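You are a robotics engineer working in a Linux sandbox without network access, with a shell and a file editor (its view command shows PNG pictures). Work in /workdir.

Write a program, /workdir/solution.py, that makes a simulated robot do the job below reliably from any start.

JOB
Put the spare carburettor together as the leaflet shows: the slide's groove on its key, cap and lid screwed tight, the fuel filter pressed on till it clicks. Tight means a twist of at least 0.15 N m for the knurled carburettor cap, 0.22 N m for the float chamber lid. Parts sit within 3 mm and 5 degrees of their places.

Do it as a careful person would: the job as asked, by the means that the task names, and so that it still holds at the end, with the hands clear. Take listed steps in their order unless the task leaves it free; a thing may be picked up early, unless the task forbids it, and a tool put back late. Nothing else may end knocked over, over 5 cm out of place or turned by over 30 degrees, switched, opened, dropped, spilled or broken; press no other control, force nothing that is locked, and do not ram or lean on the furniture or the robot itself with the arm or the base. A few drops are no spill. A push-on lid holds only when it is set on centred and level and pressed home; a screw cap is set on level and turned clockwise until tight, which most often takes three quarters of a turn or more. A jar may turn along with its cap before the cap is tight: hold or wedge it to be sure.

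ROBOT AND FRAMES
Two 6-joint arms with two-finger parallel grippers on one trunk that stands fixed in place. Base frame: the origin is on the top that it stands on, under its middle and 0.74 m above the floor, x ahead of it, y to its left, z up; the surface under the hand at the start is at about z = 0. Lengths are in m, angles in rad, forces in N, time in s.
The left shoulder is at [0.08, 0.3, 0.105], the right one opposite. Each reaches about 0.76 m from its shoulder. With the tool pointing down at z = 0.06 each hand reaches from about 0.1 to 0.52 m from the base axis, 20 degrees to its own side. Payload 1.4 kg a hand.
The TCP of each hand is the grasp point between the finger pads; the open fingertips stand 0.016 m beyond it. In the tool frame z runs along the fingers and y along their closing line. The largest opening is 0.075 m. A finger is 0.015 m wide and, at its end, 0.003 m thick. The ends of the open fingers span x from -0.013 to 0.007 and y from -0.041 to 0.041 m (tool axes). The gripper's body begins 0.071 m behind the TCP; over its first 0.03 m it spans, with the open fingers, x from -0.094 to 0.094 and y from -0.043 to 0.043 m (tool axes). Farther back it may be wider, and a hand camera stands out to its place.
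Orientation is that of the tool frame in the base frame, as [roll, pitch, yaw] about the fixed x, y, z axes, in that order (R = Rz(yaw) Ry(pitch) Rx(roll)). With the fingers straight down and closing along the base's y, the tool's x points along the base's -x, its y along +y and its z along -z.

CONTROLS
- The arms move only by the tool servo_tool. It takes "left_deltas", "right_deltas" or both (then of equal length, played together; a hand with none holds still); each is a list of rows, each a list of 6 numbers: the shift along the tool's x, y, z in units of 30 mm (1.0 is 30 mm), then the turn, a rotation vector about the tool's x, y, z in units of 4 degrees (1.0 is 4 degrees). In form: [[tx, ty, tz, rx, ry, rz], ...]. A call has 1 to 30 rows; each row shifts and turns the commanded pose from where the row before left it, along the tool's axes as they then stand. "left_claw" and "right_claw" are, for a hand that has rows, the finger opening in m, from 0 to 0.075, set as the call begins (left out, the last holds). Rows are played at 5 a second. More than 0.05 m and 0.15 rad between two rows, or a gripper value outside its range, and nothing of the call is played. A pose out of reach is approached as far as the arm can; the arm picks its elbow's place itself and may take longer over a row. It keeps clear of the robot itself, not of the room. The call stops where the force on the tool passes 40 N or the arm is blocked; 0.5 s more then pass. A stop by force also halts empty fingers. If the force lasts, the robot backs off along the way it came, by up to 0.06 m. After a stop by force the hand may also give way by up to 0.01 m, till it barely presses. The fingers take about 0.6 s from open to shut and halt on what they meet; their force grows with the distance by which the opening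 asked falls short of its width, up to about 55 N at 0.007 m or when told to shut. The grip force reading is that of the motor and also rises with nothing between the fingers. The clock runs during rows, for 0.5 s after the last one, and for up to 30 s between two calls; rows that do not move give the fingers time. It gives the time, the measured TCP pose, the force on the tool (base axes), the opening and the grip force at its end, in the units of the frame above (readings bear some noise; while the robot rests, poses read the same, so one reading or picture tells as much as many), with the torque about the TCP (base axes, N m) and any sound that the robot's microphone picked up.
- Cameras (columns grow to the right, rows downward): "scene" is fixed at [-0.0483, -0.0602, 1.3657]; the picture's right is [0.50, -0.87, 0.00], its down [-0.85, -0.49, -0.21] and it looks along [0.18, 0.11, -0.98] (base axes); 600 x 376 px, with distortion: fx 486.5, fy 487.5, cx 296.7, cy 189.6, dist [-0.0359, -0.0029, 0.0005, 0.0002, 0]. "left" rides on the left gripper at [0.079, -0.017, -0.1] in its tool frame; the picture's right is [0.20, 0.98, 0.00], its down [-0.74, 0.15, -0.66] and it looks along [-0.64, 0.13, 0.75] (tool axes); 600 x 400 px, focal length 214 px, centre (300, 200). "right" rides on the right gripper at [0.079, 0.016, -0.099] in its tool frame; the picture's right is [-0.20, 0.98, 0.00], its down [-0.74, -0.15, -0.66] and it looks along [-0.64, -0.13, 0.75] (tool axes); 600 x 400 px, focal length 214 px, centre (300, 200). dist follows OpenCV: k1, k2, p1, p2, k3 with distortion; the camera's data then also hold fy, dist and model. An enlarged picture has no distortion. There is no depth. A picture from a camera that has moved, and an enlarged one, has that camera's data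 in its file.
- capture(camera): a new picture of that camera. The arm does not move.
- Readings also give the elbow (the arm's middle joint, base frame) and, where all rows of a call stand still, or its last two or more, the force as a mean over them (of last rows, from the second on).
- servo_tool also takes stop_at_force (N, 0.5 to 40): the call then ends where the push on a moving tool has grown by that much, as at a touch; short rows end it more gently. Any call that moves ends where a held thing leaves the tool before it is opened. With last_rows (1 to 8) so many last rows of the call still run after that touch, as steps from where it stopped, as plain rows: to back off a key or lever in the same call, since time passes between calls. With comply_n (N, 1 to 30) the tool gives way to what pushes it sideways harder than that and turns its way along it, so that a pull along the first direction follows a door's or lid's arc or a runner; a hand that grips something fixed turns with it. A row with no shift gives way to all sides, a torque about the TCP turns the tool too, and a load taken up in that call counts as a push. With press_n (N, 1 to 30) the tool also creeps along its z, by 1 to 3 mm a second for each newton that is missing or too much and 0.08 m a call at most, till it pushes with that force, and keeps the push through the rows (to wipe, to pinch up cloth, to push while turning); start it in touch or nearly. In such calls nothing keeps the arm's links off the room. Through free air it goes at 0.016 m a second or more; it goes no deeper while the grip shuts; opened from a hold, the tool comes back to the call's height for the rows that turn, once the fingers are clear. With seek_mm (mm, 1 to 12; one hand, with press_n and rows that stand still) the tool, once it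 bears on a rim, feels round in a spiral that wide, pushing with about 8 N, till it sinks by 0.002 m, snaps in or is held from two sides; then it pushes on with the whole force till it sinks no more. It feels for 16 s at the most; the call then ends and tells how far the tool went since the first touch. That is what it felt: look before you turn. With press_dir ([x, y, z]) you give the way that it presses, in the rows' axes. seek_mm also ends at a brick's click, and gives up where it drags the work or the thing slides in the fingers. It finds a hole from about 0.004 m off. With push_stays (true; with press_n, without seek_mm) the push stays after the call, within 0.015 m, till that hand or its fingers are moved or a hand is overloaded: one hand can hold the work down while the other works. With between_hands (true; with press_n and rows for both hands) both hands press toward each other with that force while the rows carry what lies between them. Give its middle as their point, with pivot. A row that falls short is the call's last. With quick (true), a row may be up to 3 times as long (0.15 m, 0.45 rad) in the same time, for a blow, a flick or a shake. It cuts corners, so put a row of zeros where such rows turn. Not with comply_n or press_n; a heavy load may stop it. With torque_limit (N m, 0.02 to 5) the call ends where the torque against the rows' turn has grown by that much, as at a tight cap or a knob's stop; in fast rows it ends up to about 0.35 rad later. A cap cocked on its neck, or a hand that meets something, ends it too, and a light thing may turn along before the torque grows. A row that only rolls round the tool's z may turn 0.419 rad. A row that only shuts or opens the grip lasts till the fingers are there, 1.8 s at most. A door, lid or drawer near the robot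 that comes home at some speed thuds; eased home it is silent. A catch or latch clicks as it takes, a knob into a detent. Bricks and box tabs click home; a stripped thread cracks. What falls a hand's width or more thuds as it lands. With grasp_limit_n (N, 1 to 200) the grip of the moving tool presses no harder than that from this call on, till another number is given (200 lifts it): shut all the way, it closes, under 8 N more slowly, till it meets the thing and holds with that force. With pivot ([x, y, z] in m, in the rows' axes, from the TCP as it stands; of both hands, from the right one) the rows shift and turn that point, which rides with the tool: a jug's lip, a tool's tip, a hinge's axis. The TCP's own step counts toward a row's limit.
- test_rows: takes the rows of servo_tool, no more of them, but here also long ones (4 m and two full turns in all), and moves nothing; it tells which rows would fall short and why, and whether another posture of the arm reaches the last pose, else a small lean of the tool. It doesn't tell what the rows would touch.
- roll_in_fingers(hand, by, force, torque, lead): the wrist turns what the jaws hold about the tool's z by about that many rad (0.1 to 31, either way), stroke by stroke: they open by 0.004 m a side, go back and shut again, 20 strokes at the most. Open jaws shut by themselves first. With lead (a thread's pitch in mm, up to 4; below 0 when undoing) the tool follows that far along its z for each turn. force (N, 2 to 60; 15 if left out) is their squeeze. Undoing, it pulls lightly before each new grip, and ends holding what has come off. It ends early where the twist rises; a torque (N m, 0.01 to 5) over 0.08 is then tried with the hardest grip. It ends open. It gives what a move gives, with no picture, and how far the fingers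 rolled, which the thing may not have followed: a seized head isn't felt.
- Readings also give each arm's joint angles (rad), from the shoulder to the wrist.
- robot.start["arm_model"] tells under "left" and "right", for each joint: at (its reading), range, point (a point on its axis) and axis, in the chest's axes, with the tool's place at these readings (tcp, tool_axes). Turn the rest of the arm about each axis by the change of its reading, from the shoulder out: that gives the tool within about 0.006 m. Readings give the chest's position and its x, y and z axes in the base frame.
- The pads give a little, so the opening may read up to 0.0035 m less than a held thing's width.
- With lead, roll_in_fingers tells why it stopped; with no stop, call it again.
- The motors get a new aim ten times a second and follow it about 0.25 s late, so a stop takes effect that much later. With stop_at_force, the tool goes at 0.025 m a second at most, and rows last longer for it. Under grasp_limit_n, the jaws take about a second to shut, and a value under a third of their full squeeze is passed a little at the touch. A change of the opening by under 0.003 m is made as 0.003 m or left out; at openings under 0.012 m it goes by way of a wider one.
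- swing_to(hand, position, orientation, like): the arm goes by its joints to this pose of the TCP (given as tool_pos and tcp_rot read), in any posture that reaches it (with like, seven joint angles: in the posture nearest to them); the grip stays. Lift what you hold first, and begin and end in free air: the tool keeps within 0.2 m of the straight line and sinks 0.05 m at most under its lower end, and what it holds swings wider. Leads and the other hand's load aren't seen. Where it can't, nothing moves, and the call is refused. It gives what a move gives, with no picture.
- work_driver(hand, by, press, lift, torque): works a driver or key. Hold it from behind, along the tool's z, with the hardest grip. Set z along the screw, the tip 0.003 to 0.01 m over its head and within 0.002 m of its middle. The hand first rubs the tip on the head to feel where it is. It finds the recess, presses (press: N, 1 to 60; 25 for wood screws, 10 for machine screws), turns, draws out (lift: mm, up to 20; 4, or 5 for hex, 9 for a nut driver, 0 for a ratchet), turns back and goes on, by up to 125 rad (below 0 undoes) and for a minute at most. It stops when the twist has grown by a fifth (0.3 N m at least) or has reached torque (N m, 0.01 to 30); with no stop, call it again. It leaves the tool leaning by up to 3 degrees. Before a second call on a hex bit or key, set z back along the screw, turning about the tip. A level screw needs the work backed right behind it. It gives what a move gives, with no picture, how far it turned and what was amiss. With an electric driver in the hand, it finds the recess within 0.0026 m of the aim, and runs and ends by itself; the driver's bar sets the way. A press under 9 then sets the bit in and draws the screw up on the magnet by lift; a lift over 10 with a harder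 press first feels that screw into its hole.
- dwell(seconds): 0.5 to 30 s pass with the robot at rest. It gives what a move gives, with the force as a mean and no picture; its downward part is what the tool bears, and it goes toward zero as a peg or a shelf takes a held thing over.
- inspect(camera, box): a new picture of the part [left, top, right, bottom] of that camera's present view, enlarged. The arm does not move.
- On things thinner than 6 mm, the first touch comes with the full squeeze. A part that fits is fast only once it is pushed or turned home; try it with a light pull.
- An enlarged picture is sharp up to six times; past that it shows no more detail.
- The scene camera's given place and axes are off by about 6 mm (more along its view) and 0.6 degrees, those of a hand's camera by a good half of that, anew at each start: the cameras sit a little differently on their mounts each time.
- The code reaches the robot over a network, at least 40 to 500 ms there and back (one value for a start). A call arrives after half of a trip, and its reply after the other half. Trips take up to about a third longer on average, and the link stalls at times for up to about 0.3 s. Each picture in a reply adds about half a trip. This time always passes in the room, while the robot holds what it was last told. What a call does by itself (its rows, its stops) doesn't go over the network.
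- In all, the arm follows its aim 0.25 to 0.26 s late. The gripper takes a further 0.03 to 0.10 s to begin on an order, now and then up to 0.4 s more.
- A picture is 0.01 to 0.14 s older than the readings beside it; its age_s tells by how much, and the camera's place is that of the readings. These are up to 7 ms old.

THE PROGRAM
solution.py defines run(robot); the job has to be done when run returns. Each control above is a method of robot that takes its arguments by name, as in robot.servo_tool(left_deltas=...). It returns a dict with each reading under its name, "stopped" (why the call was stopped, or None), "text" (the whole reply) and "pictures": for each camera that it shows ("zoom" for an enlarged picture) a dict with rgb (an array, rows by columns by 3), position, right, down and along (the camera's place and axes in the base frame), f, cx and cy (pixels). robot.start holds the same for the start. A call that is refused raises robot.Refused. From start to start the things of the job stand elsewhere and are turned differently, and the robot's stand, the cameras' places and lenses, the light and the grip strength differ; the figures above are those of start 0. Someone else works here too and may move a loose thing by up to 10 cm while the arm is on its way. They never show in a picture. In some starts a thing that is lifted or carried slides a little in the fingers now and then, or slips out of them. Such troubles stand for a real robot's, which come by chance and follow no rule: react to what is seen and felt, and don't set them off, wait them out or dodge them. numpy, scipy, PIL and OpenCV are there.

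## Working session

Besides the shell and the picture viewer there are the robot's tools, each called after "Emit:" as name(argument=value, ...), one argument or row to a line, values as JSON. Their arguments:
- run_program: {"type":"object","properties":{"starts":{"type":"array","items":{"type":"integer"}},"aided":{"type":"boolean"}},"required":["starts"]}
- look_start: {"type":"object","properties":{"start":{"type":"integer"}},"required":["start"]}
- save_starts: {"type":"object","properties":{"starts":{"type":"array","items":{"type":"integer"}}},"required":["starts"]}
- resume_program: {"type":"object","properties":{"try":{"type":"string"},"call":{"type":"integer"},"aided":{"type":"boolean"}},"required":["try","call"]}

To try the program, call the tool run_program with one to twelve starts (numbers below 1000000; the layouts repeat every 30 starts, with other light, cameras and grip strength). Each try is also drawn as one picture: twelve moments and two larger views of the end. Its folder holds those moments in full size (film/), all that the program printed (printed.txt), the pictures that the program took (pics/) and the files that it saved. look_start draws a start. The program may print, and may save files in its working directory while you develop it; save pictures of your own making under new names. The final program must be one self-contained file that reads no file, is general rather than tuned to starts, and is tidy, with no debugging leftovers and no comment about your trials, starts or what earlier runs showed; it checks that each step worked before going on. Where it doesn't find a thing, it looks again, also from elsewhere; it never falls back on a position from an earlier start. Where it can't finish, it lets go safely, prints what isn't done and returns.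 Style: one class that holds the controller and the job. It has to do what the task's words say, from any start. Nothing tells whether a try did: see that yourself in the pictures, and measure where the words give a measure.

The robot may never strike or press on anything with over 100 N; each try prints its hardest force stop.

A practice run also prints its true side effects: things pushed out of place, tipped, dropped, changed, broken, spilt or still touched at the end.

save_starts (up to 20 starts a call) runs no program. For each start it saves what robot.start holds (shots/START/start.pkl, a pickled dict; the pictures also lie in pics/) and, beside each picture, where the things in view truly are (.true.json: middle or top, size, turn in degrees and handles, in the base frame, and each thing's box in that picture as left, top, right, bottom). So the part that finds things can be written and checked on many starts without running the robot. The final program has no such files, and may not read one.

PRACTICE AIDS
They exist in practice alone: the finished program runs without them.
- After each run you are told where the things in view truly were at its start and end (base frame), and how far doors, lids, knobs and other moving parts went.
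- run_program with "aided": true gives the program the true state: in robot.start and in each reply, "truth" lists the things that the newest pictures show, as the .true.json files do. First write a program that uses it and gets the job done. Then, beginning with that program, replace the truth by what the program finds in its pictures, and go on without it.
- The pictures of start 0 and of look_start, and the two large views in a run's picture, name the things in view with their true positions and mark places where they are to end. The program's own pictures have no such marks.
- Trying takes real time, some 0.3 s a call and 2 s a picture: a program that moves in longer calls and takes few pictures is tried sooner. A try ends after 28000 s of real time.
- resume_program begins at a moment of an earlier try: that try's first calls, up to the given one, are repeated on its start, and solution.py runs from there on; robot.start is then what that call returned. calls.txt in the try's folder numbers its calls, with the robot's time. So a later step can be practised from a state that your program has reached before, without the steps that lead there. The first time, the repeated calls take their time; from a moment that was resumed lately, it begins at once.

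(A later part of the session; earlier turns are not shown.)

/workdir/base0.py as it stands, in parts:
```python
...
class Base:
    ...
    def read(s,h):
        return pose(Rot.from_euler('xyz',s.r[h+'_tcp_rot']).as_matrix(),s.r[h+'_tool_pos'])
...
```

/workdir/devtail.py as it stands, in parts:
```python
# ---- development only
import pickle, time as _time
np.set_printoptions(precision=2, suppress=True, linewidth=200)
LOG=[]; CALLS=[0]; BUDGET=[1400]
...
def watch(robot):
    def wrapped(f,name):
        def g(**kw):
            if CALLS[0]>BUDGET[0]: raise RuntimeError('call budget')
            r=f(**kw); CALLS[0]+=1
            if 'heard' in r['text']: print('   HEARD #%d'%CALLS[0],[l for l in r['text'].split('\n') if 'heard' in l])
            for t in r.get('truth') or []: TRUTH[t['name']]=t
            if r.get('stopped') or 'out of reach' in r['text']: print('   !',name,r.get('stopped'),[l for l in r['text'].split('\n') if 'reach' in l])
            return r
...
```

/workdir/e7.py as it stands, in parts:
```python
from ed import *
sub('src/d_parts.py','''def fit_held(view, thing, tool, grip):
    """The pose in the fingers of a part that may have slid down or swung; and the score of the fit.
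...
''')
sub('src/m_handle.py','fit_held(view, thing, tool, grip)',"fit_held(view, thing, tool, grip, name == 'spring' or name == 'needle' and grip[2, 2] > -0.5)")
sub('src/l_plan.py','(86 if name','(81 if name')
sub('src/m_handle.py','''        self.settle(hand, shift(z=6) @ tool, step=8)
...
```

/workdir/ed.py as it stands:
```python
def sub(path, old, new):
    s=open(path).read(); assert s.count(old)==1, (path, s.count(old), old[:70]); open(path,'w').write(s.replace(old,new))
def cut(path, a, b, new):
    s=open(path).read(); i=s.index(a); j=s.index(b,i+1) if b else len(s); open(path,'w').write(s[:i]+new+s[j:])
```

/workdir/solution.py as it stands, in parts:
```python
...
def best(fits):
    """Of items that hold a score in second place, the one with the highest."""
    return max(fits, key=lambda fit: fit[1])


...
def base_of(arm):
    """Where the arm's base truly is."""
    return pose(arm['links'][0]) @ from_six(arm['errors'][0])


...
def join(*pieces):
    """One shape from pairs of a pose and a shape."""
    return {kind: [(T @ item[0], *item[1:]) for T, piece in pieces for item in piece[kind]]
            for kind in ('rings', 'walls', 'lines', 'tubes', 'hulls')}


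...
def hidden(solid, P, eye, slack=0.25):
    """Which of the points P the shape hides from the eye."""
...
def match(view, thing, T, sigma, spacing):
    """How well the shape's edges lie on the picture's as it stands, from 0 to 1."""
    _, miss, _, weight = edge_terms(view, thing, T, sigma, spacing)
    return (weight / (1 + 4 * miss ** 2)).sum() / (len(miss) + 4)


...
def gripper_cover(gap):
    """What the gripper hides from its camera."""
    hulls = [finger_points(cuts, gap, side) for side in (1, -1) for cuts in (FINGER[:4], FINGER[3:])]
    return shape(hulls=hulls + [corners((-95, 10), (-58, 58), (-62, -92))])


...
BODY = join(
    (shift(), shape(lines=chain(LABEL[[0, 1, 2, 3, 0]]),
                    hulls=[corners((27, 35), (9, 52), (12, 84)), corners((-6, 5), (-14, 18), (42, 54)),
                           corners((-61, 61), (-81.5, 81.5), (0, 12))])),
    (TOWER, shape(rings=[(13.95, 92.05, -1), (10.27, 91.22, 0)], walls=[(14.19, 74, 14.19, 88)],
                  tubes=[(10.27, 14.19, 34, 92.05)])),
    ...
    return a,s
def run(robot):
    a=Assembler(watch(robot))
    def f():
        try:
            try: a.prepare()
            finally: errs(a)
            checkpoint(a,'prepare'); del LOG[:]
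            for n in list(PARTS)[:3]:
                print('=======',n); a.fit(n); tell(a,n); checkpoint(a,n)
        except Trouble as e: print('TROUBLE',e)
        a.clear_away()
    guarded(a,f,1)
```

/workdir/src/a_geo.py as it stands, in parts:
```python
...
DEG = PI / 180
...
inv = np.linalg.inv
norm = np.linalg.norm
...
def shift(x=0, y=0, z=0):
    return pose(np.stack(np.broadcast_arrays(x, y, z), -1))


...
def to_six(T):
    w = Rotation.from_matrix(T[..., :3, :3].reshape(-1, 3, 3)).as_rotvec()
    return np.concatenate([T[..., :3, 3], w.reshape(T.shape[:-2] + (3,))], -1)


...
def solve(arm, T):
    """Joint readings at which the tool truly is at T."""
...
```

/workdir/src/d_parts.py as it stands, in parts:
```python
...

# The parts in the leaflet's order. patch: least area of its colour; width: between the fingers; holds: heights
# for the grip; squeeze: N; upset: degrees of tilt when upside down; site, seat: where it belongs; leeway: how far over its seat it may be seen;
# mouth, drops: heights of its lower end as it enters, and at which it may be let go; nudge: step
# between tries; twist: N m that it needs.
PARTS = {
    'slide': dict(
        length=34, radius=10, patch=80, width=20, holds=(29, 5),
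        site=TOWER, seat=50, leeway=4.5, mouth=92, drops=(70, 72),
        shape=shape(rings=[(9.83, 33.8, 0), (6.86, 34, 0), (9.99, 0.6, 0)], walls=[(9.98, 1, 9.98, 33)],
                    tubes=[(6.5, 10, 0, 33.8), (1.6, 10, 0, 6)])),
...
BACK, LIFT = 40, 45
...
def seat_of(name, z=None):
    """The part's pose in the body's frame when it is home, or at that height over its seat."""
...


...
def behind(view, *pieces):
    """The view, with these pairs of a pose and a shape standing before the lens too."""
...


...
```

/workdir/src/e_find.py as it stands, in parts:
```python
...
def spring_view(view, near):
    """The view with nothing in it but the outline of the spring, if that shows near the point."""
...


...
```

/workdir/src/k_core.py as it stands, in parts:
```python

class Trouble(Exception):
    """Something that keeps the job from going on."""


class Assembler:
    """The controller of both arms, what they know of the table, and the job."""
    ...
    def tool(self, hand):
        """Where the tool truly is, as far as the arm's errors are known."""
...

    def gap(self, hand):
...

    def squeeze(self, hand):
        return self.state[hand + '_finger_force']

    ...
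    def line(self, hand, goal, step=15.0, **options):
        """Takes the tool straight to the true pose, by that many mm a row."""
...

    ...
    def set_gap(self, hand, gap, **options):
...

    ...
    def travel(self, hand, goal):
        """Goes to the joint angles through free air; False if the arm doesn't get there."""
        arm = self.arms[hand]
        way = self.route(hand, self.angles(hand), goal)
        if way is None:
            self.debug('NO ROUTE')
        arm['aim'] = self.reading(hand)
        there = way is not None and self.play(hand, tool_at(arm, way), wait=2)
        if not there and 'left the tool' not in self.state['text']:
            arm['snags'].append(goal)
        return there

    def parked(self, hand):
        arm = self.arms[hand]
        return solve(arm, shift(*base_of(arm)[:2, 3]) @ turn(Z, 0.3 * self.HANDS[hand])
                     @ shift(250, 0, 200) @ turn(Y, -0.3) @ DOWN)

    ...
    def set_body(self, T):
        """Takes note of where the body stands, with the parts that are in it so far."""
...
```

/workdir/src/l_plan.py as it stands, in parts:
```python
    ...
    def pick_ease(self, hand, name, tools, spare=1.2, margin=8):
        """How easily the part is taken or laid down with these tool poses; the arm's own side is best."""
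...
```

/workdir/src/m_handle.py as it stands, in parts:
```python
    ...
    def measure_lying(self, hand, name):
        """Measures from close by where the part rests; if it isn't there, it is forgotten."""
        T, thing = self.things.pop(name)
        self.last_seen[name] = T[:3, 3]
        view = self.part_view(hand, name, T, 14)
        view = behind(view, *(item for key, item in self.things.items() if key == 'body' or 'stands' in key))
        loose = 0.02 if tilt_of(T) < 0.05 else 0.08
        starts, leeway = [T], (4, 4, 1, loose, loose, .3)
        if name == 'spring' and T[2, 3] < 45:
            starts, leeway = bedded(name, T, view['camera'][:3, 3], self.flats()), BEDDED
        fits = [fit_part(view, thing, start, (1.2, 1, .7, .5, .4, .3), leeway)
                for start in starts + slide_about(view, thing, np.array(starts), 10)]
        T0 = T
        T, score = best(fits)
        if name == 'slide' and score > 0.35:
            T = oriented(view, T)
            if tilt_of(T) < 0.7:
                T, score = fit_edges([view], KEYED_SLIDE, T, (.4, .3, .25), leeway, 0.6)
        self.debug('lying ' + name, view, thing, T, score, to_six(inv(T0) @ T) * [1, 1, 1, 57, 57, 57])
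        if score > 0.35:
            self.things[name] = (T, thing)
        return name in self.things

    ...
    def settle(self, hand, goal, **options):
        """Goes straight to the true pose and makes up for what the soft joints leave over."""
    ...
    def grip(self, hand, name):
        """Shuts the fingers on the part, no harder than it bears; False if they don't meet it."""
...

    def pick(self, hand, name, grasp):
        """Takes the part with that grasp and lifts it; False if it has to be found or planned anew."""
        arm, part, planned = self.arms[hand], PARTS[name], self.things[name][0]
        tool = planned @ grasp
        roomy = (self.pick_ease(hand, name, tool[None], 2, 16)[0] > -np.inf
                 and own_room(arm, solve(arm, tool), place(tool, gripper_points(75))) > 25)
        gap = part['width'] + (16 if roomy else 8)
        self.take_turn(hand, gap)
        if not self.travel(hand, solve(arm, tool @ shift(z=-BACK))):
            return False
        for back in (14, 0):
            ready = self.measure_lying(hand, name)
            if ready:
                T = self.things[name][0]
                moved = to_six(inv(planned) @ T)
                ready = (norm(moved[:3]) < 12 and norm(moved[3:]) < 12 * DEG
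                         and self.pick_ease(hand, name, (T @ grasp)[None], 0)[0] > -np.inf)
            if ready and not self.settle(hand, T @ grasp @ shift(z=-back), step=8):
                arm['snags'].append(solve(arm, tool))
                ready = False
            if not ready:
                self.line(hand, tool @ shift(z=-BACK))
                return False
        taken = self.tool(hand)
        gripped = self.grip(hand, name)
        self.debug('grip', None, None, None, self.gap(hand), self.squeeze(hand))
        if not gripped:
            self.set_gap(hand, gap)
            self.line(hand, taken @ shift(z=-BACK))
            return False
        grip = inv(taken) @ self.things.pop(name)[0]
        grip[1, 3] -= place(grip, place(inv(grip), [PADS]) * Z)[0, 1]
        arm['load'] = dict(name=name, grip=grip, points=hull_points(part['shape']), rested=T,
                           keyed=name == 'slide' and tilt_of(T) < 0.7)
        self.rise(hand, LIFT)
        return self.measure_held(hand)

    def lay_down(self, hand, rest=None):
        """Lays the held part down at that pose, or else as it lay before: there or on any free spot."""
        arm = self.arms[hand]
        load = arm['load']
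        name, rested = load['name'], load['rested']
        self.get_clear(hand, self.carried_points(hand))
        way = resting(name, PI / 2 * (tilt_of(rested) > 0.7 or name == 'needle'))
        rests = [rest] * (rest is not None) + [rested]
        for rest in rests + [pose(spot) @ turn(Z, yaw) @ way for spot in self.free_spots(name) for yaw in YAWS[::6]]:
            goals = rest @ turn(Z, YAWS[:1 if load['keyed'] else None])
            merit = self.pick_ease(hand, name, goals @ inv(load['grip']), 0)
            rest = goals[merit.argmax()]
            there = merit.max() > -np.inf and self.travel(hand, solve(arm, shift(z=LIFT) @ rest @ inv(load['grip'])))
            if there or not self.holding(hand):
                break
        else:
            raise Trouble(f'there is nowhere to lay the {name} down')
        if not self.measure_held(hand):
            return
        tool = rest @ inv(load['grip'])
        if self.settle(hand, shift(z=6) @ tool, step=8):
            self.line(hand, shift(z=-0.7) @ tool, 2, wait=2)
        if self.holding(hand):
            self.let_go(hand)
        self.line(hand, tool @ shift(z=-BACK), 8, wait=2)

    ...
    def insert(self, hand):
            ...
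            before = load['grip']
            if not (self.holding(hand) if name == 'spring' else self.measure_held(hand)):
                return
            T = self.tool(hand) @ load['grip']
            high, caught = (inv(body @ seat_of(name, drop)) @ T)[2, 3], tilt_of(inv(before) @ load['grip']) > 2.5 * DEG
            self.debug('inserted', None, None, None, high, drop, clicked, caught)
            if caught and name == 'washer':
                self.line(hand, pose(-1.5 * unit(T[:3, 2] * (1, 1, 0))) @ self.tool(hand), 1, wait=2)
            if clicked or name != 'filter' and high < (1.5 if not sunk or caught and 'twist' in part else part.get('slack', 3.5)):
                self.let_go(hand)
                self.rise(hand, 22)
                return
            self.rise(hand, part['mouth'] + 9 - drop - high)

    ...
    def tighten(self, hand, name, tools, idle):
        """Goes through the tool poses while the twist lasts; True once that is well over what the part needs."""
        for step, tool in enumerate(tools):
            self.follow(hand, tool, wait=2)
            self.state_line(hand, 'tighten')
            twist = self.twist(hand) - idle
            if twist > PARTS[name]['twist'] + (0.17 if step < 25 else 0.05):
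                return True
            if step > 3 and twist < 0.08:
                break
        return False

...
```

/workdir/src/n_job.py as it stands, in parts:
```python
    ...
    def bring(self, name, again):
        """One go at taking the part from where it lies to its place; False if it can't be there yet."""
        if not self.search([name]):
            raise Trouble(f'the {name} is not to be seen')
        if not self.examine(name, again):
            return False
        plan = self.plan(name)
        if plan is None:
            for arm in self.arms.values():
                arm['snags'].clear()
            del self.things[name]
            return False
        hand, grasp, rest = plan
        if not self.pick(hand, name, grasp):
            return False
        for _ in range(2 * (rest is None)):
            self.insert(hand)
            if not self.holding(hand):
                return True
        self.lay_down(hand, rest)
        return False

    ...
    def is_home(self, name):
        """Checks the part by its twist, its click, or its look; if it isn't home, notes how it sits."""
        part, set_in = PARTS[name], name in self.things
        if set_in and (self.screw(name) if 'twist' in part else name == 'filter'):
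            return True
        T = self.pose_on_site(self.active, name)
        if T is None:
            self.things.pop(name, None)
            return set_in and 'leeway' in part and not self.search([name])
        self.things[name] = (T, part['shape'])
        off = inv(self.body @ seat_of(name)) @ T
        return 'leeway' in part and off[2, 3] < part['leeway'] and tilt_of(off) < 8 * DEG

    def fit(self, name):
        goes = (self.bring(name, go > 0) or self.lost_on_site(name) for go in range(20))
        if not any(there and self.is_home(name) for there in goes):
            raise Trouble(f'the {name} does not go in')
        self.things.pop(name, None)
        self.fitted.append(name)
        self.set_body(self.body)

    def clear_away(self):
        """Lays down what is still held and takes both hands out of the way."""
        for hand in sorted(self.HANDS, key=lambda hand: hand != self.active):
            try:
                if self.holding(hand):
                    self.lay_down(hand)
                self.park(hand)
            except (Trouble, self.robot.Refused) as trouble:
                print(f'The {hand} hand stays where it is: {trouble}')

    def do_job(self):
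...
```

```bash
cd /workdir; python3 - <<'E'
from ed import *
cut('src/m_handle.py',"        for back in (14, 0):\n","        grip = inv(taken)","""        if not (self.approach(hand, name, grasp, planned) and self.grip(hand, name)):
""") if False else None
cut('src/m_handle.py',"        for back in (14, 0):\n","        grip = inv(taken)","""        for back in (14, 0):
            T = self.things[name][0] if self.measure_lying(hand, name) else None
            if T is None or norm((T - planned)[:3, 3]) > 12 or norm(to_six(inv(planned) @ T)[3:]) > 12 * DEG:
                return self.back_off(hand, tool, gap)
            if (self.pick_ease(hand, name, (T @ grasp)[None], 0)[0] == -np.inf
                    or not self.settle(hand, T @ grasp @ shift(z=-back), step=8)):
                return self.back_off(hand, tool, gap, snag=True)
        taken = self.tool(hand)
        gripped = self.grip(hand, name)
        self.debug('grip', None, None, None, self.gap(hand), self.squeeze(hand))
        if not gripped:
            return self.back_off(hand, taken, gap, snag=True)
""")
sub('src/m_handle.py',"    def pick(self, hand, name, grasp):",'''    def back_off(self, hand, tool, gap, snag=False):
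        """Gives up the grasp at that tool pose; snag: it is not to be tried again."""
        self.debug('BACK OFF', None, None, None, snag)
        if snag:
            self.arms[hand]['snags'].append(solve(self.arms[hand], tool))
        if self.gap(hand) < gap - 2:
            self.set_gap(hand, gap)
        self.line(hand, tool @ shift(z=-BACK))
        return False

    def pick(self, hand, name, grasp):''')
sub('src/m_handle.py',"""            if clicked or name != 'filter' and high < (1.5 if not sunk or caught and 'twist' in part else part.get('slack', 3.5)):
""","""            doubtful = not sunk and name != 'spring' or caught and 'twist' in part
            if clicked or name != 'filter' and high < (1.5 if doubtful else part.get('slack', 3.5)):
""")
sub('src/n_job.py',"""            for arm in self.arms.values():
                arm['snags'].clear()
            del""","""            self.forget_snags()
            del""")
sub('src/n_job.py',"""        self.set_body(self.body)
""","""        self.set_body(self.body)
        self.forget_snags()
""")
sub('src/k_core.py',"    def parked(self, hand):","""    def forget_snags(self):
        for arm in self.arms.values():
            arm['snags'].clear()

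    def parked(self, hand):""")
E
sed -n 1,94p src/a_geo.py; cat src/b_vis.py
```

```text
"""Puts the spare carburettor together with two arms and their hand cameras.

Lengths are in mm and angles in rad; poses are 4 x 4 matrices and may be stacked.
"""
import cv2
import numpy as np
from scipy.sparse.csgraph import dijkstra
from scipy.spatial import ConvexHull
from scipy.spatial.transform import Rotation

PI = np.pi
DEG = PI / 180
X, Y, Z = np.eye(3)
inv = np.linalg.inv
norm = np.linalg.norm


# ------------------------------------------------------------------ poses

def pose(p=(0, 0, 0), R=np.eye(3)):
    p, R = np.asarray(p, float), np.asarray(R, float)
    T = np.zeros(np.broadcast_shapes(p.shape[:-1], R.shape[:-2]) + (4, 4))
    T[..., :3, :3], T[..., :3, 3], T[..., 3, 3] = R, p, 1
    return T


def shift(x=0, y=0, z=0):
    return pose(np.stack(np.broadcast_arrays(x, y, z), -1))


def turn(axis, angle):
    """Pose turned about one of the axes X, Y, Z."""
    K = np.cross(np.eye(3), axis)
    angle = np.asarray(angle, float)[..., None, None]
    return pose(R=np.eye(3) + np.sin(angle) * K + (1 - np.cos(angle)) * (K @ K))


def from_six(v):
    """Pose of a shift and a rotation vector."""
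    v = np.asarray(v, float)
    R = Rotation.from_rotvec(v[..., 3:].reshape(-1, 3).copy()).as_matrix()
    return pose(v[..., :3], R.reshape(v.shape[:-1] + (3, 3)))


def to_six(T):
    w = Rotation.from_matrix(T[..., :3, :3].reshape(-1, 3, 3)).as_rotvec()
    return np.concatenate([T[..., :3, 3], w.reshape(T.shape[:-2] + (3,))], -1)


def place(T, P):
    """The points P, given in the frame T, in the frame that T is given in."""
    return np.asarray(P, float) @ np.swapaxes(T[..., :3, :3], -1, -2) + T[..., None, :3, 3]


def wrap(angle):
    return (angle + PI) % (2 * PI) - PI


def unit(v):
    return v / (norm(v, axis=-1, keepdims=True) + 1e-12)


def ring(radius, z, n=24):
    a = (np.arange(n) + 0.5) * 2 * PI / n
    return np.c_[radius * np.cos(a), radius * np.sin(a), np.full(n, z)]


def tilt_of(T):
    return np.arccos(np.clip(T[..., 2, 2], -1, 1))


def steps(A, B, length, angle):
    """Poses on the straight way from A to B, ending at B, at most that far and that turned apart."""
    move = to_six(inv(A) @ B)
    n = int(max(norm(move[:3]) / length, norm(move[3:]) / angle)) + 1
    return A @ from_six(np.outer(np.arange(1, n + 1) / n, move))


def best(fits):
    """Of items that hold a score in second place, the one with the highest."""
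    return max(fits, key=lambda fit: fit[1])


def grid(*axes):
    return [a.ravel() for a in np.meshgrid(*axes, indexing='ij')]


# ------------------------------------------------------------------ arm model

JOINT_AXES = (Z, Y, Y, Y, Z, X)
TOOL_AXES = np.array([[0., 0, 1], [0, 1, 0], [-1, 0, 0]])
DOWN = turn(Y, PI)
STIFFNESS = np.array([280, 280, 280, 13.3, 13.3, 10])  # of the joints, N m a radian



# ------------------------------------------------------------------ shapes and their edges

def shape(rings=(), walls=(), lines=(), tubes=(), hulls=()):
    """A thing's edges and the solids that hide them; round pieces lie about the z axis.

    rings: (radius, z, side), with side 1 or -1 for the near or the far half alone;
    walls: (radius, z, radius, z); lines: pairs of points; tubes: (inner radius, outer
    radius, bottom, top); hulls: sets of corner points.
    """
    own = np.eye(4)
    return dict(rings=[(own, *r) for r in rings], walls=[(own, *w) for w in walls],
                lines=[(own, np.array(ends, float)) for ends in lines],
                tubes=[(own, *t) for t in tubes],
                hulls=[(own, np.unique(ConvexHull(h).equations.round(6), axis=0)) for h in hulls])


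def join(*pieces):
    """One shape from pairs of a pose and a shape."""
    return {kind: [(T @ item[0], *item[1:]) for T, piece in pieces for item in piece[kind]]
            for kind in ('rings', 'walls', 'lines', 'tubes', 'hulls')}


def corners(xs, ys, zs):
    return np.stack(grid(xs, ys, zs), 1).astype(float)


def chain(points):
    return list(zip(points[:-1], points[1:]))


def hidden(solid, P, eye, slack=0.25):
    """Which of the points P the shape hides from the eye."""
    reach = norm(eye - P, axis=1)
    rays = (eye - P) / reach[:, None]
    out = np.zeros(len(P), bool)
    for T, inner, outer, bottom, top in solid['tubes']:
        o, d = (P - T[:3, 3]) @ T[:3, :3], rays @ T[:3, :3] + 1e-9
        flat = (d[:, :2] ** 2).sum(1)
        mid = -(o[:, :2] * d[:, :2]).sum(1) / flat
        half_out, half_in = (np.sqrt(np.maximum(mid ** 2 - ((o[:, :2] ** 2).sum(1) - r * r) / flat, 0))
                             for r in (outer - slack, inner + slack))
        ends = np.sort((np.array([bottom + slack, top - slack]) - o[:, 2:]) / d[:, 2:])
        enter = np.maximum(np.maximum(mid - half_out, ends[:, 0]), 0)
        leave = np.minimum(np.minimum(mid + half_out, ends[:, 1]), reach)
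        out |= (leave > enter) & ((inner == 0) | (enter < mid - half_in) | (leave > mid + half_in))
    for T, planes in solid['hulls']:
        o, d = (P - T[:3, 3]) @ T[:3, :3], rays @ T[:3, :3] @ planes[:, :3].T + 1e-9
        t = -(o @ planes[:, :3].T + planes[:, 3] + slack) / d
        out |= (np.minimum(np.where(d > 0, t, np.inf).min(1), reach)
                > np.maximum(np.where(d < 0, t, 0).max(1), 0))
    return out


def outline(thing, eye, spacing):
    """Points and directions of the edges that the thing shows to the eye, in its own frame."""
    points, ways = [], []

    def add_line(T, a, b):
        n = max(2, int(norm(b - a) / spacing))
        points.append(place(T, a + np.outer((np.arange(n) + 0.5) / n, b - a)))
        ways.append(np.tile(T[:3, :3] @ unit(b - a), (n, 1)))

    for T, radius, z, side in thing['rings']:
        P = ring(radius, z, max(8, int(2 * PI * radius / spacing)))
        P = P[side * ((place(inv(T), [eye]) - P) * P)[:, :2].sum(1) >= 0]
        points.append(place(T, P))
        ways.append(unit(np.cross(Z, P)) @ T[:3, :3].T)
    for T, r0, z0, r1, z1 in thing['walls']:
        e = place(inv(T), [eye])[0]
        level = (r0 + (r1 - r0) * (e[2] - z0) / (z1 - z0)) / (np.hypot(*e[:2]) + 1e-9)
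        if abs(level) < 0.95:
            for a in np.arctan2(e[1], e[0]) + np.arccos(level) * np.array([1, -1]):
                out = np.array([np.cos(a), np.sin(a), 0])
                add_line(T, r0 * out + z0 * Z, r1 * out + z1 * Z)
    for T, ends in thing['lines']:
        add_line(T, *ends)
    points, ways = np.vstack(points), np.vstack(ways)
    shown = ~hidden(thing, points, eye)
    return points[shown], ways[shown]


# ------------------------------------------------------------------ pictures

def make_view(picture, camera, cover):
    """A picture with its camera's pose and the shape of whatever stands before the lens."""
    rgb = picture['rgb'].astype(np.float32) / 255
    return dict(rgb=rgb, soft=cv2.GaussianBlur(np.sqrt(rgb + 0.01), (0, 0), 0.8), camera=camera,
                f=picture['f'], centre=np.array([picture['cx'], picture['cy']]) - 0.5, cover=cover)


def project(view, P):
    Q = (P - view['camera'][:3, 3]) @ view['camera'][:3, :3]
    return Q[..., :2] / np.maximum(Q[..., 2:], 1) * view['f'] + view['centre']


def ground(view, uv, z):
    """Where the rays through the pixels meet the level z."""
    uv = np.atleast_2d(uv)
    rays = np.c_[(uv - view['centre']) / view['f'], np.ones(len(uv))] @ view['camera'][:3, :3].T
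    eye = view['camera'][:3, 3]
    return eye + rays * (z - eye[2]) / np.minimum(rays[:, 2:], -1e-3)


def sample(image, uv):
    uv = uv.astype(np.float32)
    return cv2.remap(image, uv[..., 0], uv[..., 1], cv2.INTER_LINEAR, borderMode=cv2.BORDER_REPLICATE)


def in_sight(view, P):
    uv = project(view, P)
    inside = (uv > 2).all(1) & (uv < np.array(view['rgb'].shape[1::-1]) - 3).all(1)
    return inside & ~hidden(view['cover'], P, view['camera'][:3, 3], -1.0)


def edges_in(view, thing, T, spacing):
    """The thing's visible edge points: in the world, in the picture, and their normals there."""
    P, ways = outline(thing, place(inv(T), [view['camera'][:3, 3]])[0], spacing)
    P, ways = place(T, P), ways @ T[:3, :3].T
    shown = in_sight(view, P)
    P, ways = P[shown], ways[shown]
    uv = project(view, P)
    return P, uv, unit(project(view, P + 0.1 * ways) - uv) @ np.array([[0, 1], [-1, 0]])


def nearest_edge(view, uv, normals, sigma):
    """Offset along each normal to the likeliest edge in the picture, and a weight for it."""
    reach = np.ceil(2.5 * sigma) + 2
    steps = np.arange(-reach, reach + 0.1, 0.5)
    spots = uv[:, None] + steps[:, None] * normals[:, None]
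    along = (normals @ np.array([[0, 1], [-1, 0]]))[:, None]
    line = sum(sample(view['soft'], spots + k * along) for k in (-1.5, 0, 1.5)) / 3
    slope, steps = norm(line[:, 4:] - line[:, :-4], axis=2) / 2, steps[3:-3]
    mid = slope[:, 1:-1]
    peaks = (mid > slope[:, :-2]) & (mid >= slope[:, 2:])
    merit = peaks * mid / (mid + 0.03) * np.exp(-0.5 * (steps / sigma) ** 2)
    i, j = np.arange(len(uv)), merit.argmax(1)
    a, b, c = slope[i, j], slope[i, j + 1], slope[i, j + 2]
    found = merit[i, j] > 0
    offset = steps[j] + 0.25 * (a - c) / np.minimum(a - 2 * b + c, -1e-9)
    return found * offset, found * b * b / (b * b + 0.015 ** 2)


def edge_terms(view, thing, T, sigma, spacing):
    """Edge points, their miss in sigmas, its change with a shift of each point, and weights."""
    P, uv, normals = edges_in(view, thing, T, spacing)
    if len(P) == 0:
        return P, np.zeros(0), P, np.zeros(0)
    R = view['camera'][:3, :3]
    Q = (P - view['camera'][:3, 3]) @ R
    pixels = max(1.0, sigma * view['f'] / np.median(Q[:, 2]))
    offset, weight = nearest_edge(view, uv, normals, pixels)
    change = np.c_[normals, -(normals * Q[:, :2]).sum(1) / Q[:, 2]] * view['f'] / Q[:, 2:]
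    return P, offset / pixels, change @ R.T / pixels, weight


def match(view, thing, T, sigma, spacing):
    """How well the shape's edges lie on the picture's as it stands, from 0 to 1."""
    _, miss, _, weight = edge_terms(view, thing, T, sigma, spacing)
    return (weight / (1 + 4 * miss ** 2)).sum() / (len(miss) + 4)


def fit_edges(views, thing, T, sigmas, leeway=(20, 20, 20, .3, .3, .3), spacing=1.0):
    """Moves the shape from T onto its edges in the views; gives the pose and a score in 0..1.

    sigmas: how far off (mm) edges are looked for in each round; leeway: how far the pose
    is expected to lie from T, in world axes.
    """
    start, stiff = T, 1 / np.array(leeway, float) ** 2
    things = thing if isinstance(thing, list) else [thing] * len(views)
    for sigma in sigmas:
        terms = [edge_terms(view, shown, T, sigma, spacing) for view, shown in zip(views, things)]
        P, miss, change, weight = (np.concatenate(part) for part in zip(*terms))
        if len(P) < 12:
            return start, 0.0
        A = np.c_[change, np.cross(P - T[:3, 3], change)]
        gone = np.r_[T[:3, 3] - start[:3, 3], to_six(T @ inv(start))[3:]]
        step = np.zeros(6)
        for _ in range(5):
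            w = weight / (1 + 4 * (miss - A @ step) ** 2)
            step = np.linalg.solve((A.T * w) @ A + np.diag(stiff), (A.T * w) @ miss - stiff * gone)
        T = pose(T[:3, 3] + step[:3], from_six(step)[:3, :3] @ T[:3, :3])
    return T, w.mean()


def edge_maps(view, pixels):
    """How clear an edge of each of twelve directions is, on a grid that is that many pixels wide."""
    small = cv2.resize(view['soft'], None, fx=1 / pixels, fy=1 / pixels, interpolation=cv2.INTER_AREA)
    du, dv = (cv2.Sobel(small, -1, k, 1 - k, scale=1 / 8) for k in (1, 0))
    maps = []
    for a in np.arange(12) * PI / 12:
        across, along = norm(du * np.cos(a) + dv * np.sin(a), axis=2), norm(dv * np.cos(a) - du * np.sin(a), axis=2)
        clear = np.maximum(across - 1.5 * along, 0)
        maps.append(cv2.blur(cv2.dilate(np.float32(clear / (clear + 0.015)), np.ones((3, 3))), (3, 3)))
    return np.array(maps)


def slide_about(view, thing, guesses, reach, grain=0.6):
    """Shifts each guess, level and by up to reach mm, to where it best matches the edges.

    Gives the shifted poses, the best first.
    """
    pixels = max(1.0, grain * view['f'] / norm(guesses[0][:3, 3] - view['camera'][:3, 3]))
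    n = int(reach / grain)
    maps = np.pad(edge_maps(view, pixels), ((0, 0), (n + 1, n + 1), (n + 1, n + 1)))
    windows = np.lib.stride_tricks.sliding_window_view(maps, (2 * n + 1, 2 * n + 1), (1, 2))
    found = []
    for T in guesses:
        P, uv, normals = edges_in(view, thing, T, 3 * grain)
        if len(P) < 12:
            continue
        way = np.round(np.arctan2(normals[:, 1], normals[:, 0]) * 12 / PI).astype(int) % 12
        u, v = ((uv.T + 0.5) / pixels + 1).astype(int)
        merit = windows[way, v, u].sum(0) / (len(P) + 5)
        moved = (np.array(np.unravel_index(merit.argmax(), merit.shape))[::-1] - n) * pixels
        middle = P.mean(0)
        found.append((merit.max(), pose(ground(view, project(view, middle) + moved, middle[2])[0] - middle) @ T))
    return [T for _, T in sorted(found, key=lambda item: -item[0])]
```

```bash
cd /workdir; sed -n '1,58p;93,170p' src/e_find.py; cat mk.sh
```

```text
# ------------------------------------------------------------------ finding things

def open_table(view, solid):
    """Which pixels show the table, not too far off and not hidden by the gripper or the solid."""
    height, width = view['rgb'].shape[:2]
    v, u = grid(np.arange(2, height, 4), np.arange(2, width, 4))
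    P, eye = ground(view, np.c_[u, v], 16), view['camera'][:3, 3]
    shown = (norm(P - eye, axis=1) < 2.1 * eye[2]) & ~hidden(join((shift(), view['cover']), (shift(), solid)), P, eye, -3)
    return cv2.resize(np.uint8(shown).reshape(height // 4, -1), (width, height), interpolation=cv2.INTER_NEAREST) > 0


def find_boards(views, solid):
    """The poses of the two wooden boards, the left one first."""
    xs, ys = np.arange(0, 640, 4.0), np.arange(-640, 640, 4.0)
    cells = corners(xs, ys, (9,)).reshape(len(xs), len(ys), 3)
    votes, looks = np.zeros((2, *cells.shape[:2]), np.float32)
    for view in views:
        red, blue = hues(view)
        shown = np.pad(open_table(view, solid)[1:-1, 1:-1], 1)
        uv = project(view, cells)
        votes += sample(np.float32(shown * np.where(red - blue > 0.3, 1, -1)), uv)
        looks += sample(np.float32(shown), uv)
    wood, found = votes / np.maximum(looks, 1), []
    about = corners(np.arange(-140, 141, 4), np.arange(-140, 141, 4), (0,))
    yaws = np.arange(-45, 46, 3) * DEG
    stamps = [(np.abs(place(turn(Z, -yaw), about)[:, :2]) < (95, 100)).all(1).reshape(71, 71) for yaw in yaws]
    merit = np.array([cv2.filter2D(wood, -1, np.float32(stamp / stamp.sum()), borderType=cv2.BORDER_CONSTANT)
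                      for stamp in stamps])
    for _ in range(2):
        k, i, j = np.unravel_index(merit.argmax(), merit.shape)
        if merit[k, i, j] > 0.4:
            T = shift(xs[i], ys[j]) @ turn(Z, yaws[k])
            found.append(fit_edges(views, BOARD, T, (4, 3, 2, 1.5), (5, 5, .01, 1e-4, 1e-4, .05), 4)[0])
        merit[:, norm(cells - cells[i, j], axis=2) < 170] = 0
    return sorted(found, key=lambda T: -T[1, 3])


def find_leaflet(views, solid, beyond):
    """The leaflet's pose, by its white margins, or None; its foot stands past that x."""
    slope = np.array([0.5, 0, 0.866])
    foot = np.outer(np.linspace(-200, 200, 21), Y) + 2 * Z
    sides = [np.outer(np.linspace(10, 90, 5), slope) + side * 210 * Y for side in (1, -1)]
    inner = np.vstack([foot + 5 * slope, sides[0] - 5 * Y, sides[1] + 5 * Y])
    outer = np.vstack([foot - 7 * X, sides[0] + 7 * Y, sides[1] - 7 * Y])
    x, y, yaw = grid(np.arange(beyond, beyond + 200, 4), np.arange(-200, 330, 6), np.arange(-18, 19, 2) * DEG)
    poses = (shift(x, y) @ turn(Z, yaw)).astype(np.float32)
    points = [place(poses, P).reshape(-1, 19 * len(P), 3) for P in (inner, outer)]
    steps, looks = 0, 0
    for view in views:
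        light = np.log(view['rgb'][..., 2] + 0.03)
        light[~np.pad(open_table(view, solid)[1:-1, 1:-1], 1)] = np.nan
        step = np.subtract(*(sample(light, project(view, P)) for P in points)).reshape(len(poses), -1)
        steps, looks = steps + np.nan_to_num(np.clip(step, -0.3, 0.3)), looks + np.isfinite(step)
    merit = (steps / np.maximum(looks, 1)).mean(1) / 0.3
    return poses[merit.argmax()].astype(float) if merit.max() > 0.35 else None


def colour_spots(view, shown, name):
    """Places where a patch of the part's colour shows, the largest patch first."""
    mask = cv2.morphologyEx(np.uint8(colour_mask(view, name) & shown), cv2.MORPH_CLOSE, np.ones((5, 5)))
    spots = []
    for pixels in patches(mask, 12):
        middle = ground(view, (pixels.min(0) + pixels.max(0)) / 2, 15)[0]
        size = view['f'] / norm(middle - view['camera'][:3, 3])
        if len(pixels) > PARTS[name]['patch'] * size ** 2 and np.ptp(pixels, axis=0).max() < 100 * size:
            spots.append(middle)
    return spots


def oriented(view, T):
    """The slide's pose, with its open end and its groove where the view shows them."""
    thing, eye = PARTS['slide']['shape'], view['camera'][:3, 3]
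    facing = max((T, reversed_of('slide', T)), key=lambda T: T[:3, 2] @ (eye - T[:3, 3]))
    if unit(place(inv(reversed_of('slide', facing)), [eye])[0])[2] < -0.25:
        facing = fit_edges([view], thing, facing, (.7, .5, .4), (1, 1, 1, .02, .02, .02), 0.6)[0]
        T = facing if match(view, BORE, facing, 0.6, 0.5) > 0.35 else reversed_of('slide', facing)
    if tilt_of(T) > 0.7:
        return T
    return max(T @ turn(Z, np.arange(0, 360, 2) * DEG), key=lambda T: match(view, NOTCH, T, 0.4, 0.3))


def support(flats, point):
    """Height of the highest of the flat things under the point; a flat is a pose and its half sizes."""
    return max([0.0] + [T[2, 3] for T, half in flats if (np.abs(place(inv(T), [point])[0, :2]) < half).all()])


def bedded(name, T, eye, flats):
    """The poses along the line of sight at which the part may rest on something; near an edge there are two."""
    P = place(T, hull_points(PARTS[name]['shape']))
    low = P[:, 2].min()
    foot = np.average(P, 0, np.exp((low - P[:, 2]) / 1.5))
    moves = {level: (foot - eye) * (level - low) / (foot - eye)[2] for level in {0.0, *(F[2, 3] for F, _ in flats)}}
    return [pose(move) @ T for level, move in moves.items()
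            if level in [support(flats, point) for point in foot + move + ring(5, 0, 8)]] or [T]


def recognise(view, name, spot, flats):
    """The part's pose near the spot that best explains the view, and its score.

    It may stand, lie on its side or upside down, or lean on an edge that is near.
    """
    part, eye, level = PARTS[name], view['camera'][:3, 3], support(flats, spot)
    thing, leeway = part['shape'], BEDDED if name == 'spring' else (4, 4, 1, .1, .1, .3)
    kinds = [((0,), (0,), 0)] * (name != 'needle') + [((90,), range(0, 360, 12), 0)] * (name != 'washer')
    if part['radius'] > 15 and np.ptp([support(flats, spot + P) for P in ring(part['radius'] + 10, 0, 8)]) > 0:
        kinds.append(((12, 24), range(0, 360, 30), 0.05))
    if 'upset' in part:
        kinds.append(((part['upset'],), range(0, 360, 12), 0.03))
    if name == 'spring':
        view = spring_view(view, spot)
    fits = [(pose(spot), 0.0)]
    for tilts, headings, doubt in kinds:
        ways = [resting(name, tilt * DEG, heading * DEG) for tilt, heading in zip(*grid(tilts, headings))]
        heights = [level + place(way, [part['length'] / 2 * Z])[0, 2] for way in ways]
        guesses = [shift(*ground(view, project(view, spot), z)[0, :2], level) @ way for z, way in zip(heights, ways)]
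        for T in slide_about(view, thing, np.array(guesses), 18, max(0.6, norm(spot - eye) / view['f']))[:4]:
            for sigmas in ((1.5, 1, .7), (.7, .5, .4)):
                T, score = best(fit_part(view, thing, start, sigmas, leeway) for start in bedded(name, T, eye, flats))
            fits.append((T, score * min(1, 0.3 + in_sight(view, place(T, hull_points(thing))).mean()) - doubt))
    return best(fits)


def colour_share(view, name, T):
    """How much of the part's middle shows its own colour."""
    red, blue = hues(view)
    grey = np.abs(red) + np.abs(blue) < 0.3
    mask = colour_mask(view, name) if name in COLOURED else grey
    _, inner, outer, bottom, top = max(PARTS[name]['shape']['tubes'], key=lambda tube: tube[2] * (tube[4] - tube[3]))
    P = np.vstack([ring(outer - 1.8, z) for z in np.linspace(bottom + 1, top - 1, 4)])
    P = place(T, P)
    return np.average(sample(np.float32(mask), project(view, P)[None])[0], weights=in_sight(view, P) + 0.01)
#!/bin/bash
cd /workdir; cat src/*.py devtail.py $1 > solution.py; python3 -c "import ast;ast.parse(open('/workdir/solution.py').read())"
```

```bash
cd /workdir; python3 - <<'E'
from ed import *
import glob,re
cut('src/d_parts.py',"# The parts in the leaflet's order.","PARTS = {","""# The parts in the leaflet's order.
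#   patch, outline: least area of its colour, and its size from above, by which it is looked for
#   width, holds, squeeze: its width between the fingers, heights for the grip, and the grip's force in N
#   upset: its tilt in degrees when it lies upside down
#   site, seat, leeway: where it belongs, at what height, and how far over that it may be seen
#   mouth, drops, slack: heights of its lower end as it enters and when it is let go, and how far short it may stop
#   nudges: offsets for further tries, ahead and aside
#   twist: N m that it needs
""")
sub('src/k_core.py','''class Trouble(Exception):
    """Something that keeps the job from going on."""


''','')
for f in glob.glob('src/*.py'):
    t=open(f).read()
    t=t.replace('(Trouble, self.robot.Refused) as trouble','Exception as trouble').replace('Trouble(','RuntimeError(')
    open(f,'w').write(t)
t=open('devtail.py').read(); open('devtail.py','w').write(t.replace("import pickle, time as _time","import pickle, time as _time\nTrouble=RuntimeError").replace("raise RuntimeError('call budget')","raise KeyError('call budget')"))
sub('src/m_handle.py',"""            if twist > PARTS[name]['twist'] + (0.17 if step < 25 else 0.05):
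                return True""","""            if twist > PARTS[name]['twist'] + (0.17 if step < 25 else 0.05):
                print(f'The {name} bears a twist of {twist:.2f} N m.')
                return True""")
sub('src/n_job.py',"""        self.things.pop(name, None)
        self.fitted.append(name)""","""        print(f'The {name} is fitted.')
        self.things.pop(name, None)
        self.fitted.append(name)""")
sub('src/k_core.py',"""        T, score = best(fits)
        arm['mount'] = inv(T) @ arm['mount']
        return score
""","""        arm['mount'] = inv(best(fits)[0]) @ arm['mount']
""")
sub('src/m_handle.py',"""        gripped = self.grip(hand, name)
        self.debug('grip', None, None, None, self.gap(hand), self.squeeze(hand))
        if not gripped:
            return self.back_off(hand, taken, gap, snag=True)
""","""        if not self.grip(hand, name):
            return self.back_off(hand, taken, gap, snag=True)
        self.debug('grip', None, None, None, self.gap(hand), self.squeeze(hand))
""")
E
cat > fin.py <<'E'
import glob,re,ast,sys
t=''.join(open(f).read() for f in sorted(glob.glob('/workdir/src/*.py')))
t=t.replace("        if way is None:\n            self.debug('NO ROUTE')\n","").replace("        for view in views:\n            self.debug('wide', view)\n","")
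t='\n'.join(l for l in t.split('\n') if not re.match(r'\s*(self\.(debug|state_line|press_line)\(|T0 = T$)',l))
t=t.rstrip()+'\n\n\ndef run(robot):\n    Assembler(robot).do_job()\n'
ast.parse(t); assert 'debug' not in t and 'Trouble' not in t
open(sys.argv[1] if len(sys.argv)>1 else '/workdir/solution.py','w').write(t)
print(len(t.split('\n')),'lines'); 
for k,l in enumerate(t.split('\n')):
    if len(l)>120: print(k+1,len(l),l.strip()[:200])
E
python3 fin.py final.py; python3 -m pyflakes final.py 2>&1 | head; python3 -m pycodestyle --version 2>&1 | head -1
```

```text
1867 lines
638 122 LOOKOUTS = (290, -5), (290, -50), (190, -45), (290, 35), (400, -35), (400, 22), (400, -5), (190, 35), (130, 0), (330, -75)
749 122 shown = (norm(P - eye, axis=1) < 2.1 * eye[2]) & ~hidden(join((shift(), view['cover']), (shift(), solid)), P, eye, -3)
1140 121 self.things['body'] = (self.body, join((shift(), BODY), *((seat_of(n), PARTS[n]['shape']) for n in self.fitted)))
1229 123 cost = np.maximum(np.arccos((eye @ sides.T).max(1)), 17 * DEG) + (np.abs(far - 1.2) / 4 if elsewhere else far / 20)
1398 128 merit = np.minimum(room, 70) - np.abs(norm(P[:, :2] - base_of(arm)[:2, 3], axis=1) - 290) / 5 - np.abs(P[:, 1]) / 20
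1447 124 view = spring_view(dict(view, cover=join((self.tool(hand), gripper_cover(self.gap(hand) + 3)))), points.mean(0))
1618 124 """Lowers the tool through the poses in short steps, steering the part's end; False once something holds it back."""
python3.13: No module named pyflakes
python3.13: No module named pycodestyle
```

```bash
cd /workdir; python3 - <<'E'
from ed import *
sub('src/d_parts.py',"(400, 22), (400, -5), (190, 35), (130, 0), (330, -75)","(400, 22), (400, -5),\n            (190, 35), (130, 0), (330, -75))")
sub('src/d_parts.py',"LOOKOUTS = (290, -5)","LOOKOUTS = ((290, -5)")
sub('src/e_find.py',"""    shown = (norm(P - eye, axis=1) < 2.1 * eye[2]) & ~hidden(join((shift(), view['cover']), (shift(), solid)), P, eye, -3)
""","""    shown = (norm(P - eye, axis=1) < 2.1 * eye[2]) & ~hidden(behind(view, (shift(), solid))['cover'], P, eye, -3)
""")
sub('src/k_core.py',"""        self.things['body'] = (self.body, join((shift(), BODY), *((seat_of(n), PARTS[n]['shape']) for n in self.fitted)))
""","""        parts = [(seat_of(name), PARTS[name]['shape']) for name in self.fitted]
        self.things['body'] = (self.body, join((shift(), BODY), *parts))
""")
sub('src/k_core.py',"""        cost = np.maximum(np.arccos((eye @ sides.T).max(1)), 17 * DEG) + (np.abs(far - 1.2) / 4 if elsewhere else far / 20)
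""","""        cost = np.maximum(np.arccos((eye @ sides.T).max(1)), 17 * DEG)
        cost += np.abs(far - 1.2) / 4 if elsewhere else far / 20
""")
sub('src/l_plan.py',"""            merit = np.minimum(room, 70) - np.abs(norm(P[:, :2] - base_of(arm)[:2, 3], axis=1) - 290) / 5 - np.abs(P[:, 1]) / 20
""","""            reach = norm(P[:, :2] - base_of(arm)[:2, 3], axis=1)
            merit = np.minimum(room, 70) - np.abs(reach - 290) / 5 - np.abs(P[:, 1]) / 20
""")
sub('src/m_handle.py',"""            view = spring_view(dict(view, cover=join((self.tool(hand), gripper_cover(self.gap(hand) + 3)))), points.mean(0))
""","""            cover = join((self.tool(hand), gripper_cover(self.gap(hand) + 3)))
            view = spring_view(dict(view, cover=cover), points.mean(0))
""")
sub('src/m_handle.py',"Lowers the tool through the poses in short steps, steering the part's end; False once something holds it back.","Lowers the tool through the poses in short steps, steering the part's end; False once it is held back.")
E
cat > lint.py <<'E'
import ast,sys,builtins,collections
t=open('final.py').read(); m=ast.parse(t)
loads=collections.Counter(n.id for n in ast.walk(m) if isinstance(n,ast.Name) and isinstance(n.ctx,ast.Load))
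attrs=collections.Counter(n.attr for n in ast.walk(m) if isinstance(n,ast.Attribute))
top=set()
for n in m.body:
    if isinstance(n,(ast.FunctionDef,ast.ClassDef)): top.add(n.name)
    elif isinstance(n,ast.Assign): top|={x.id for g in n.targets for x in ast.walk(g) if isinstance(x,ast.Name)}
    elif isinstance(n,(ast.Import,ast.ImportFrom)): top|={a.asname or a.name for a in n.names}
print('unused top',[n for n in top if not loads[n]])
cls=[n for n in m.body if isinstance(n,ast.ClassDef)]; print([c.name for c in cls])
meth={f.name for f in cls[0].body if isinstance(f,ast.FunctionDef)}
print('unused methods',[f for f in meth if not attrs[f]])
selfs={n.attr for n in ast.walk(m) if isinstance(n,ast.Attribute) and isinstance(n.value,ast.Name) and n.value.id=='self'}
print('self attrs',selfs-meth)
for f in [n for n in m.body if isinstance(n,ast.FunctionDef)]+[f for f in cls[0].body if isinstance(f,ast.FunctionDef)]:
    st={n.id for n in ast.walk(f) if isinstance(n,ast.Name) and isinstance(n.ctx,ast.Store)}|{a.arg for n in ast.walk(f) if isinstance(n,ast.arguments) for a in n.args+n.kwonlyargs+[x for x in(n.vararg,n.kwarg) if x]}|{n.name for n in ast.walk(f) if isinstance(n,(ast.FunctionDef,ast.ExceptHandler)) and n is not f}
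    ld={n.id for n in ast.walk(f) if isinstance(n,ast.Name) and isinstance(n.ctx,ast.Load)}
    if st-ld-{'_'}: print(f.name,'unused',st-ld-{'_'})
    if ld-st-top-set(dir(builtins)): print(f.name,'UNDEFINED',ld-st-top-set(dir(builtins)))
E
python3 fin.py final.py; python3 lint.py; grep -n "#" final.py | grep -v "# ----" | head -30; cp final.py solution.py
```

```text
1872 lines
unused top []
['Assembler']
unused methods ['__init__']
self attrs {'state', 'body', 'HANDS', 'fitted', 'active', 'things', 'robot', 'last_seen', 'arms'}
colour_share unused {'inner'}
body_in unused {'self'}
screw_tool unused {'self'}
93:STIFFNESS = np.array([280, 280, 280, 13.3, 13.3, 10])  # of the joints, N m a radian
95:# Expected size of the errors of an arm: a small pose before each joint and behind the
96:# last one, then the parts of each joint's error that go with the sine and the cosine.
430:# Cuts through a finger: z, back x, front x, thickness.
551:# Each part's frame has its origin at its lower end and z along its axis.
568:# The parts in the leaflet's order.
569:#   patch, outline: least area of its colour, and its size from above, by which it is looked for
570:#   width, holds, squeeze: its width between the fingers, heights for the grip, and the grip's force in N
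571:#   upset: its tilt in degrees when it lies upside down
572:#   site, seat, leeway: where it belongs, at what height, and how far over that it may be seen
573:#   mouth, drops, slack: heights of its lower end as it enters and when it is let go, and how far short it may stop
574:#   nudges: offsets for further tries, ahead and aside
575:#   twist: N m that it needs
637:BEDDED = 4, 4, .02, .005, .005, .3  # leeway of a fit that keeps a part flat on what it rests on
1361:        graze = 2 if name == 'washer' else 1  # the fingertips may brush what the part lies on
1450:        if name == 'spring':  # its outline is filled in across the fingers' edges
1686:            if name == 'spring':  # its distance from the camera is unsure, so it enters along the line of sight
```

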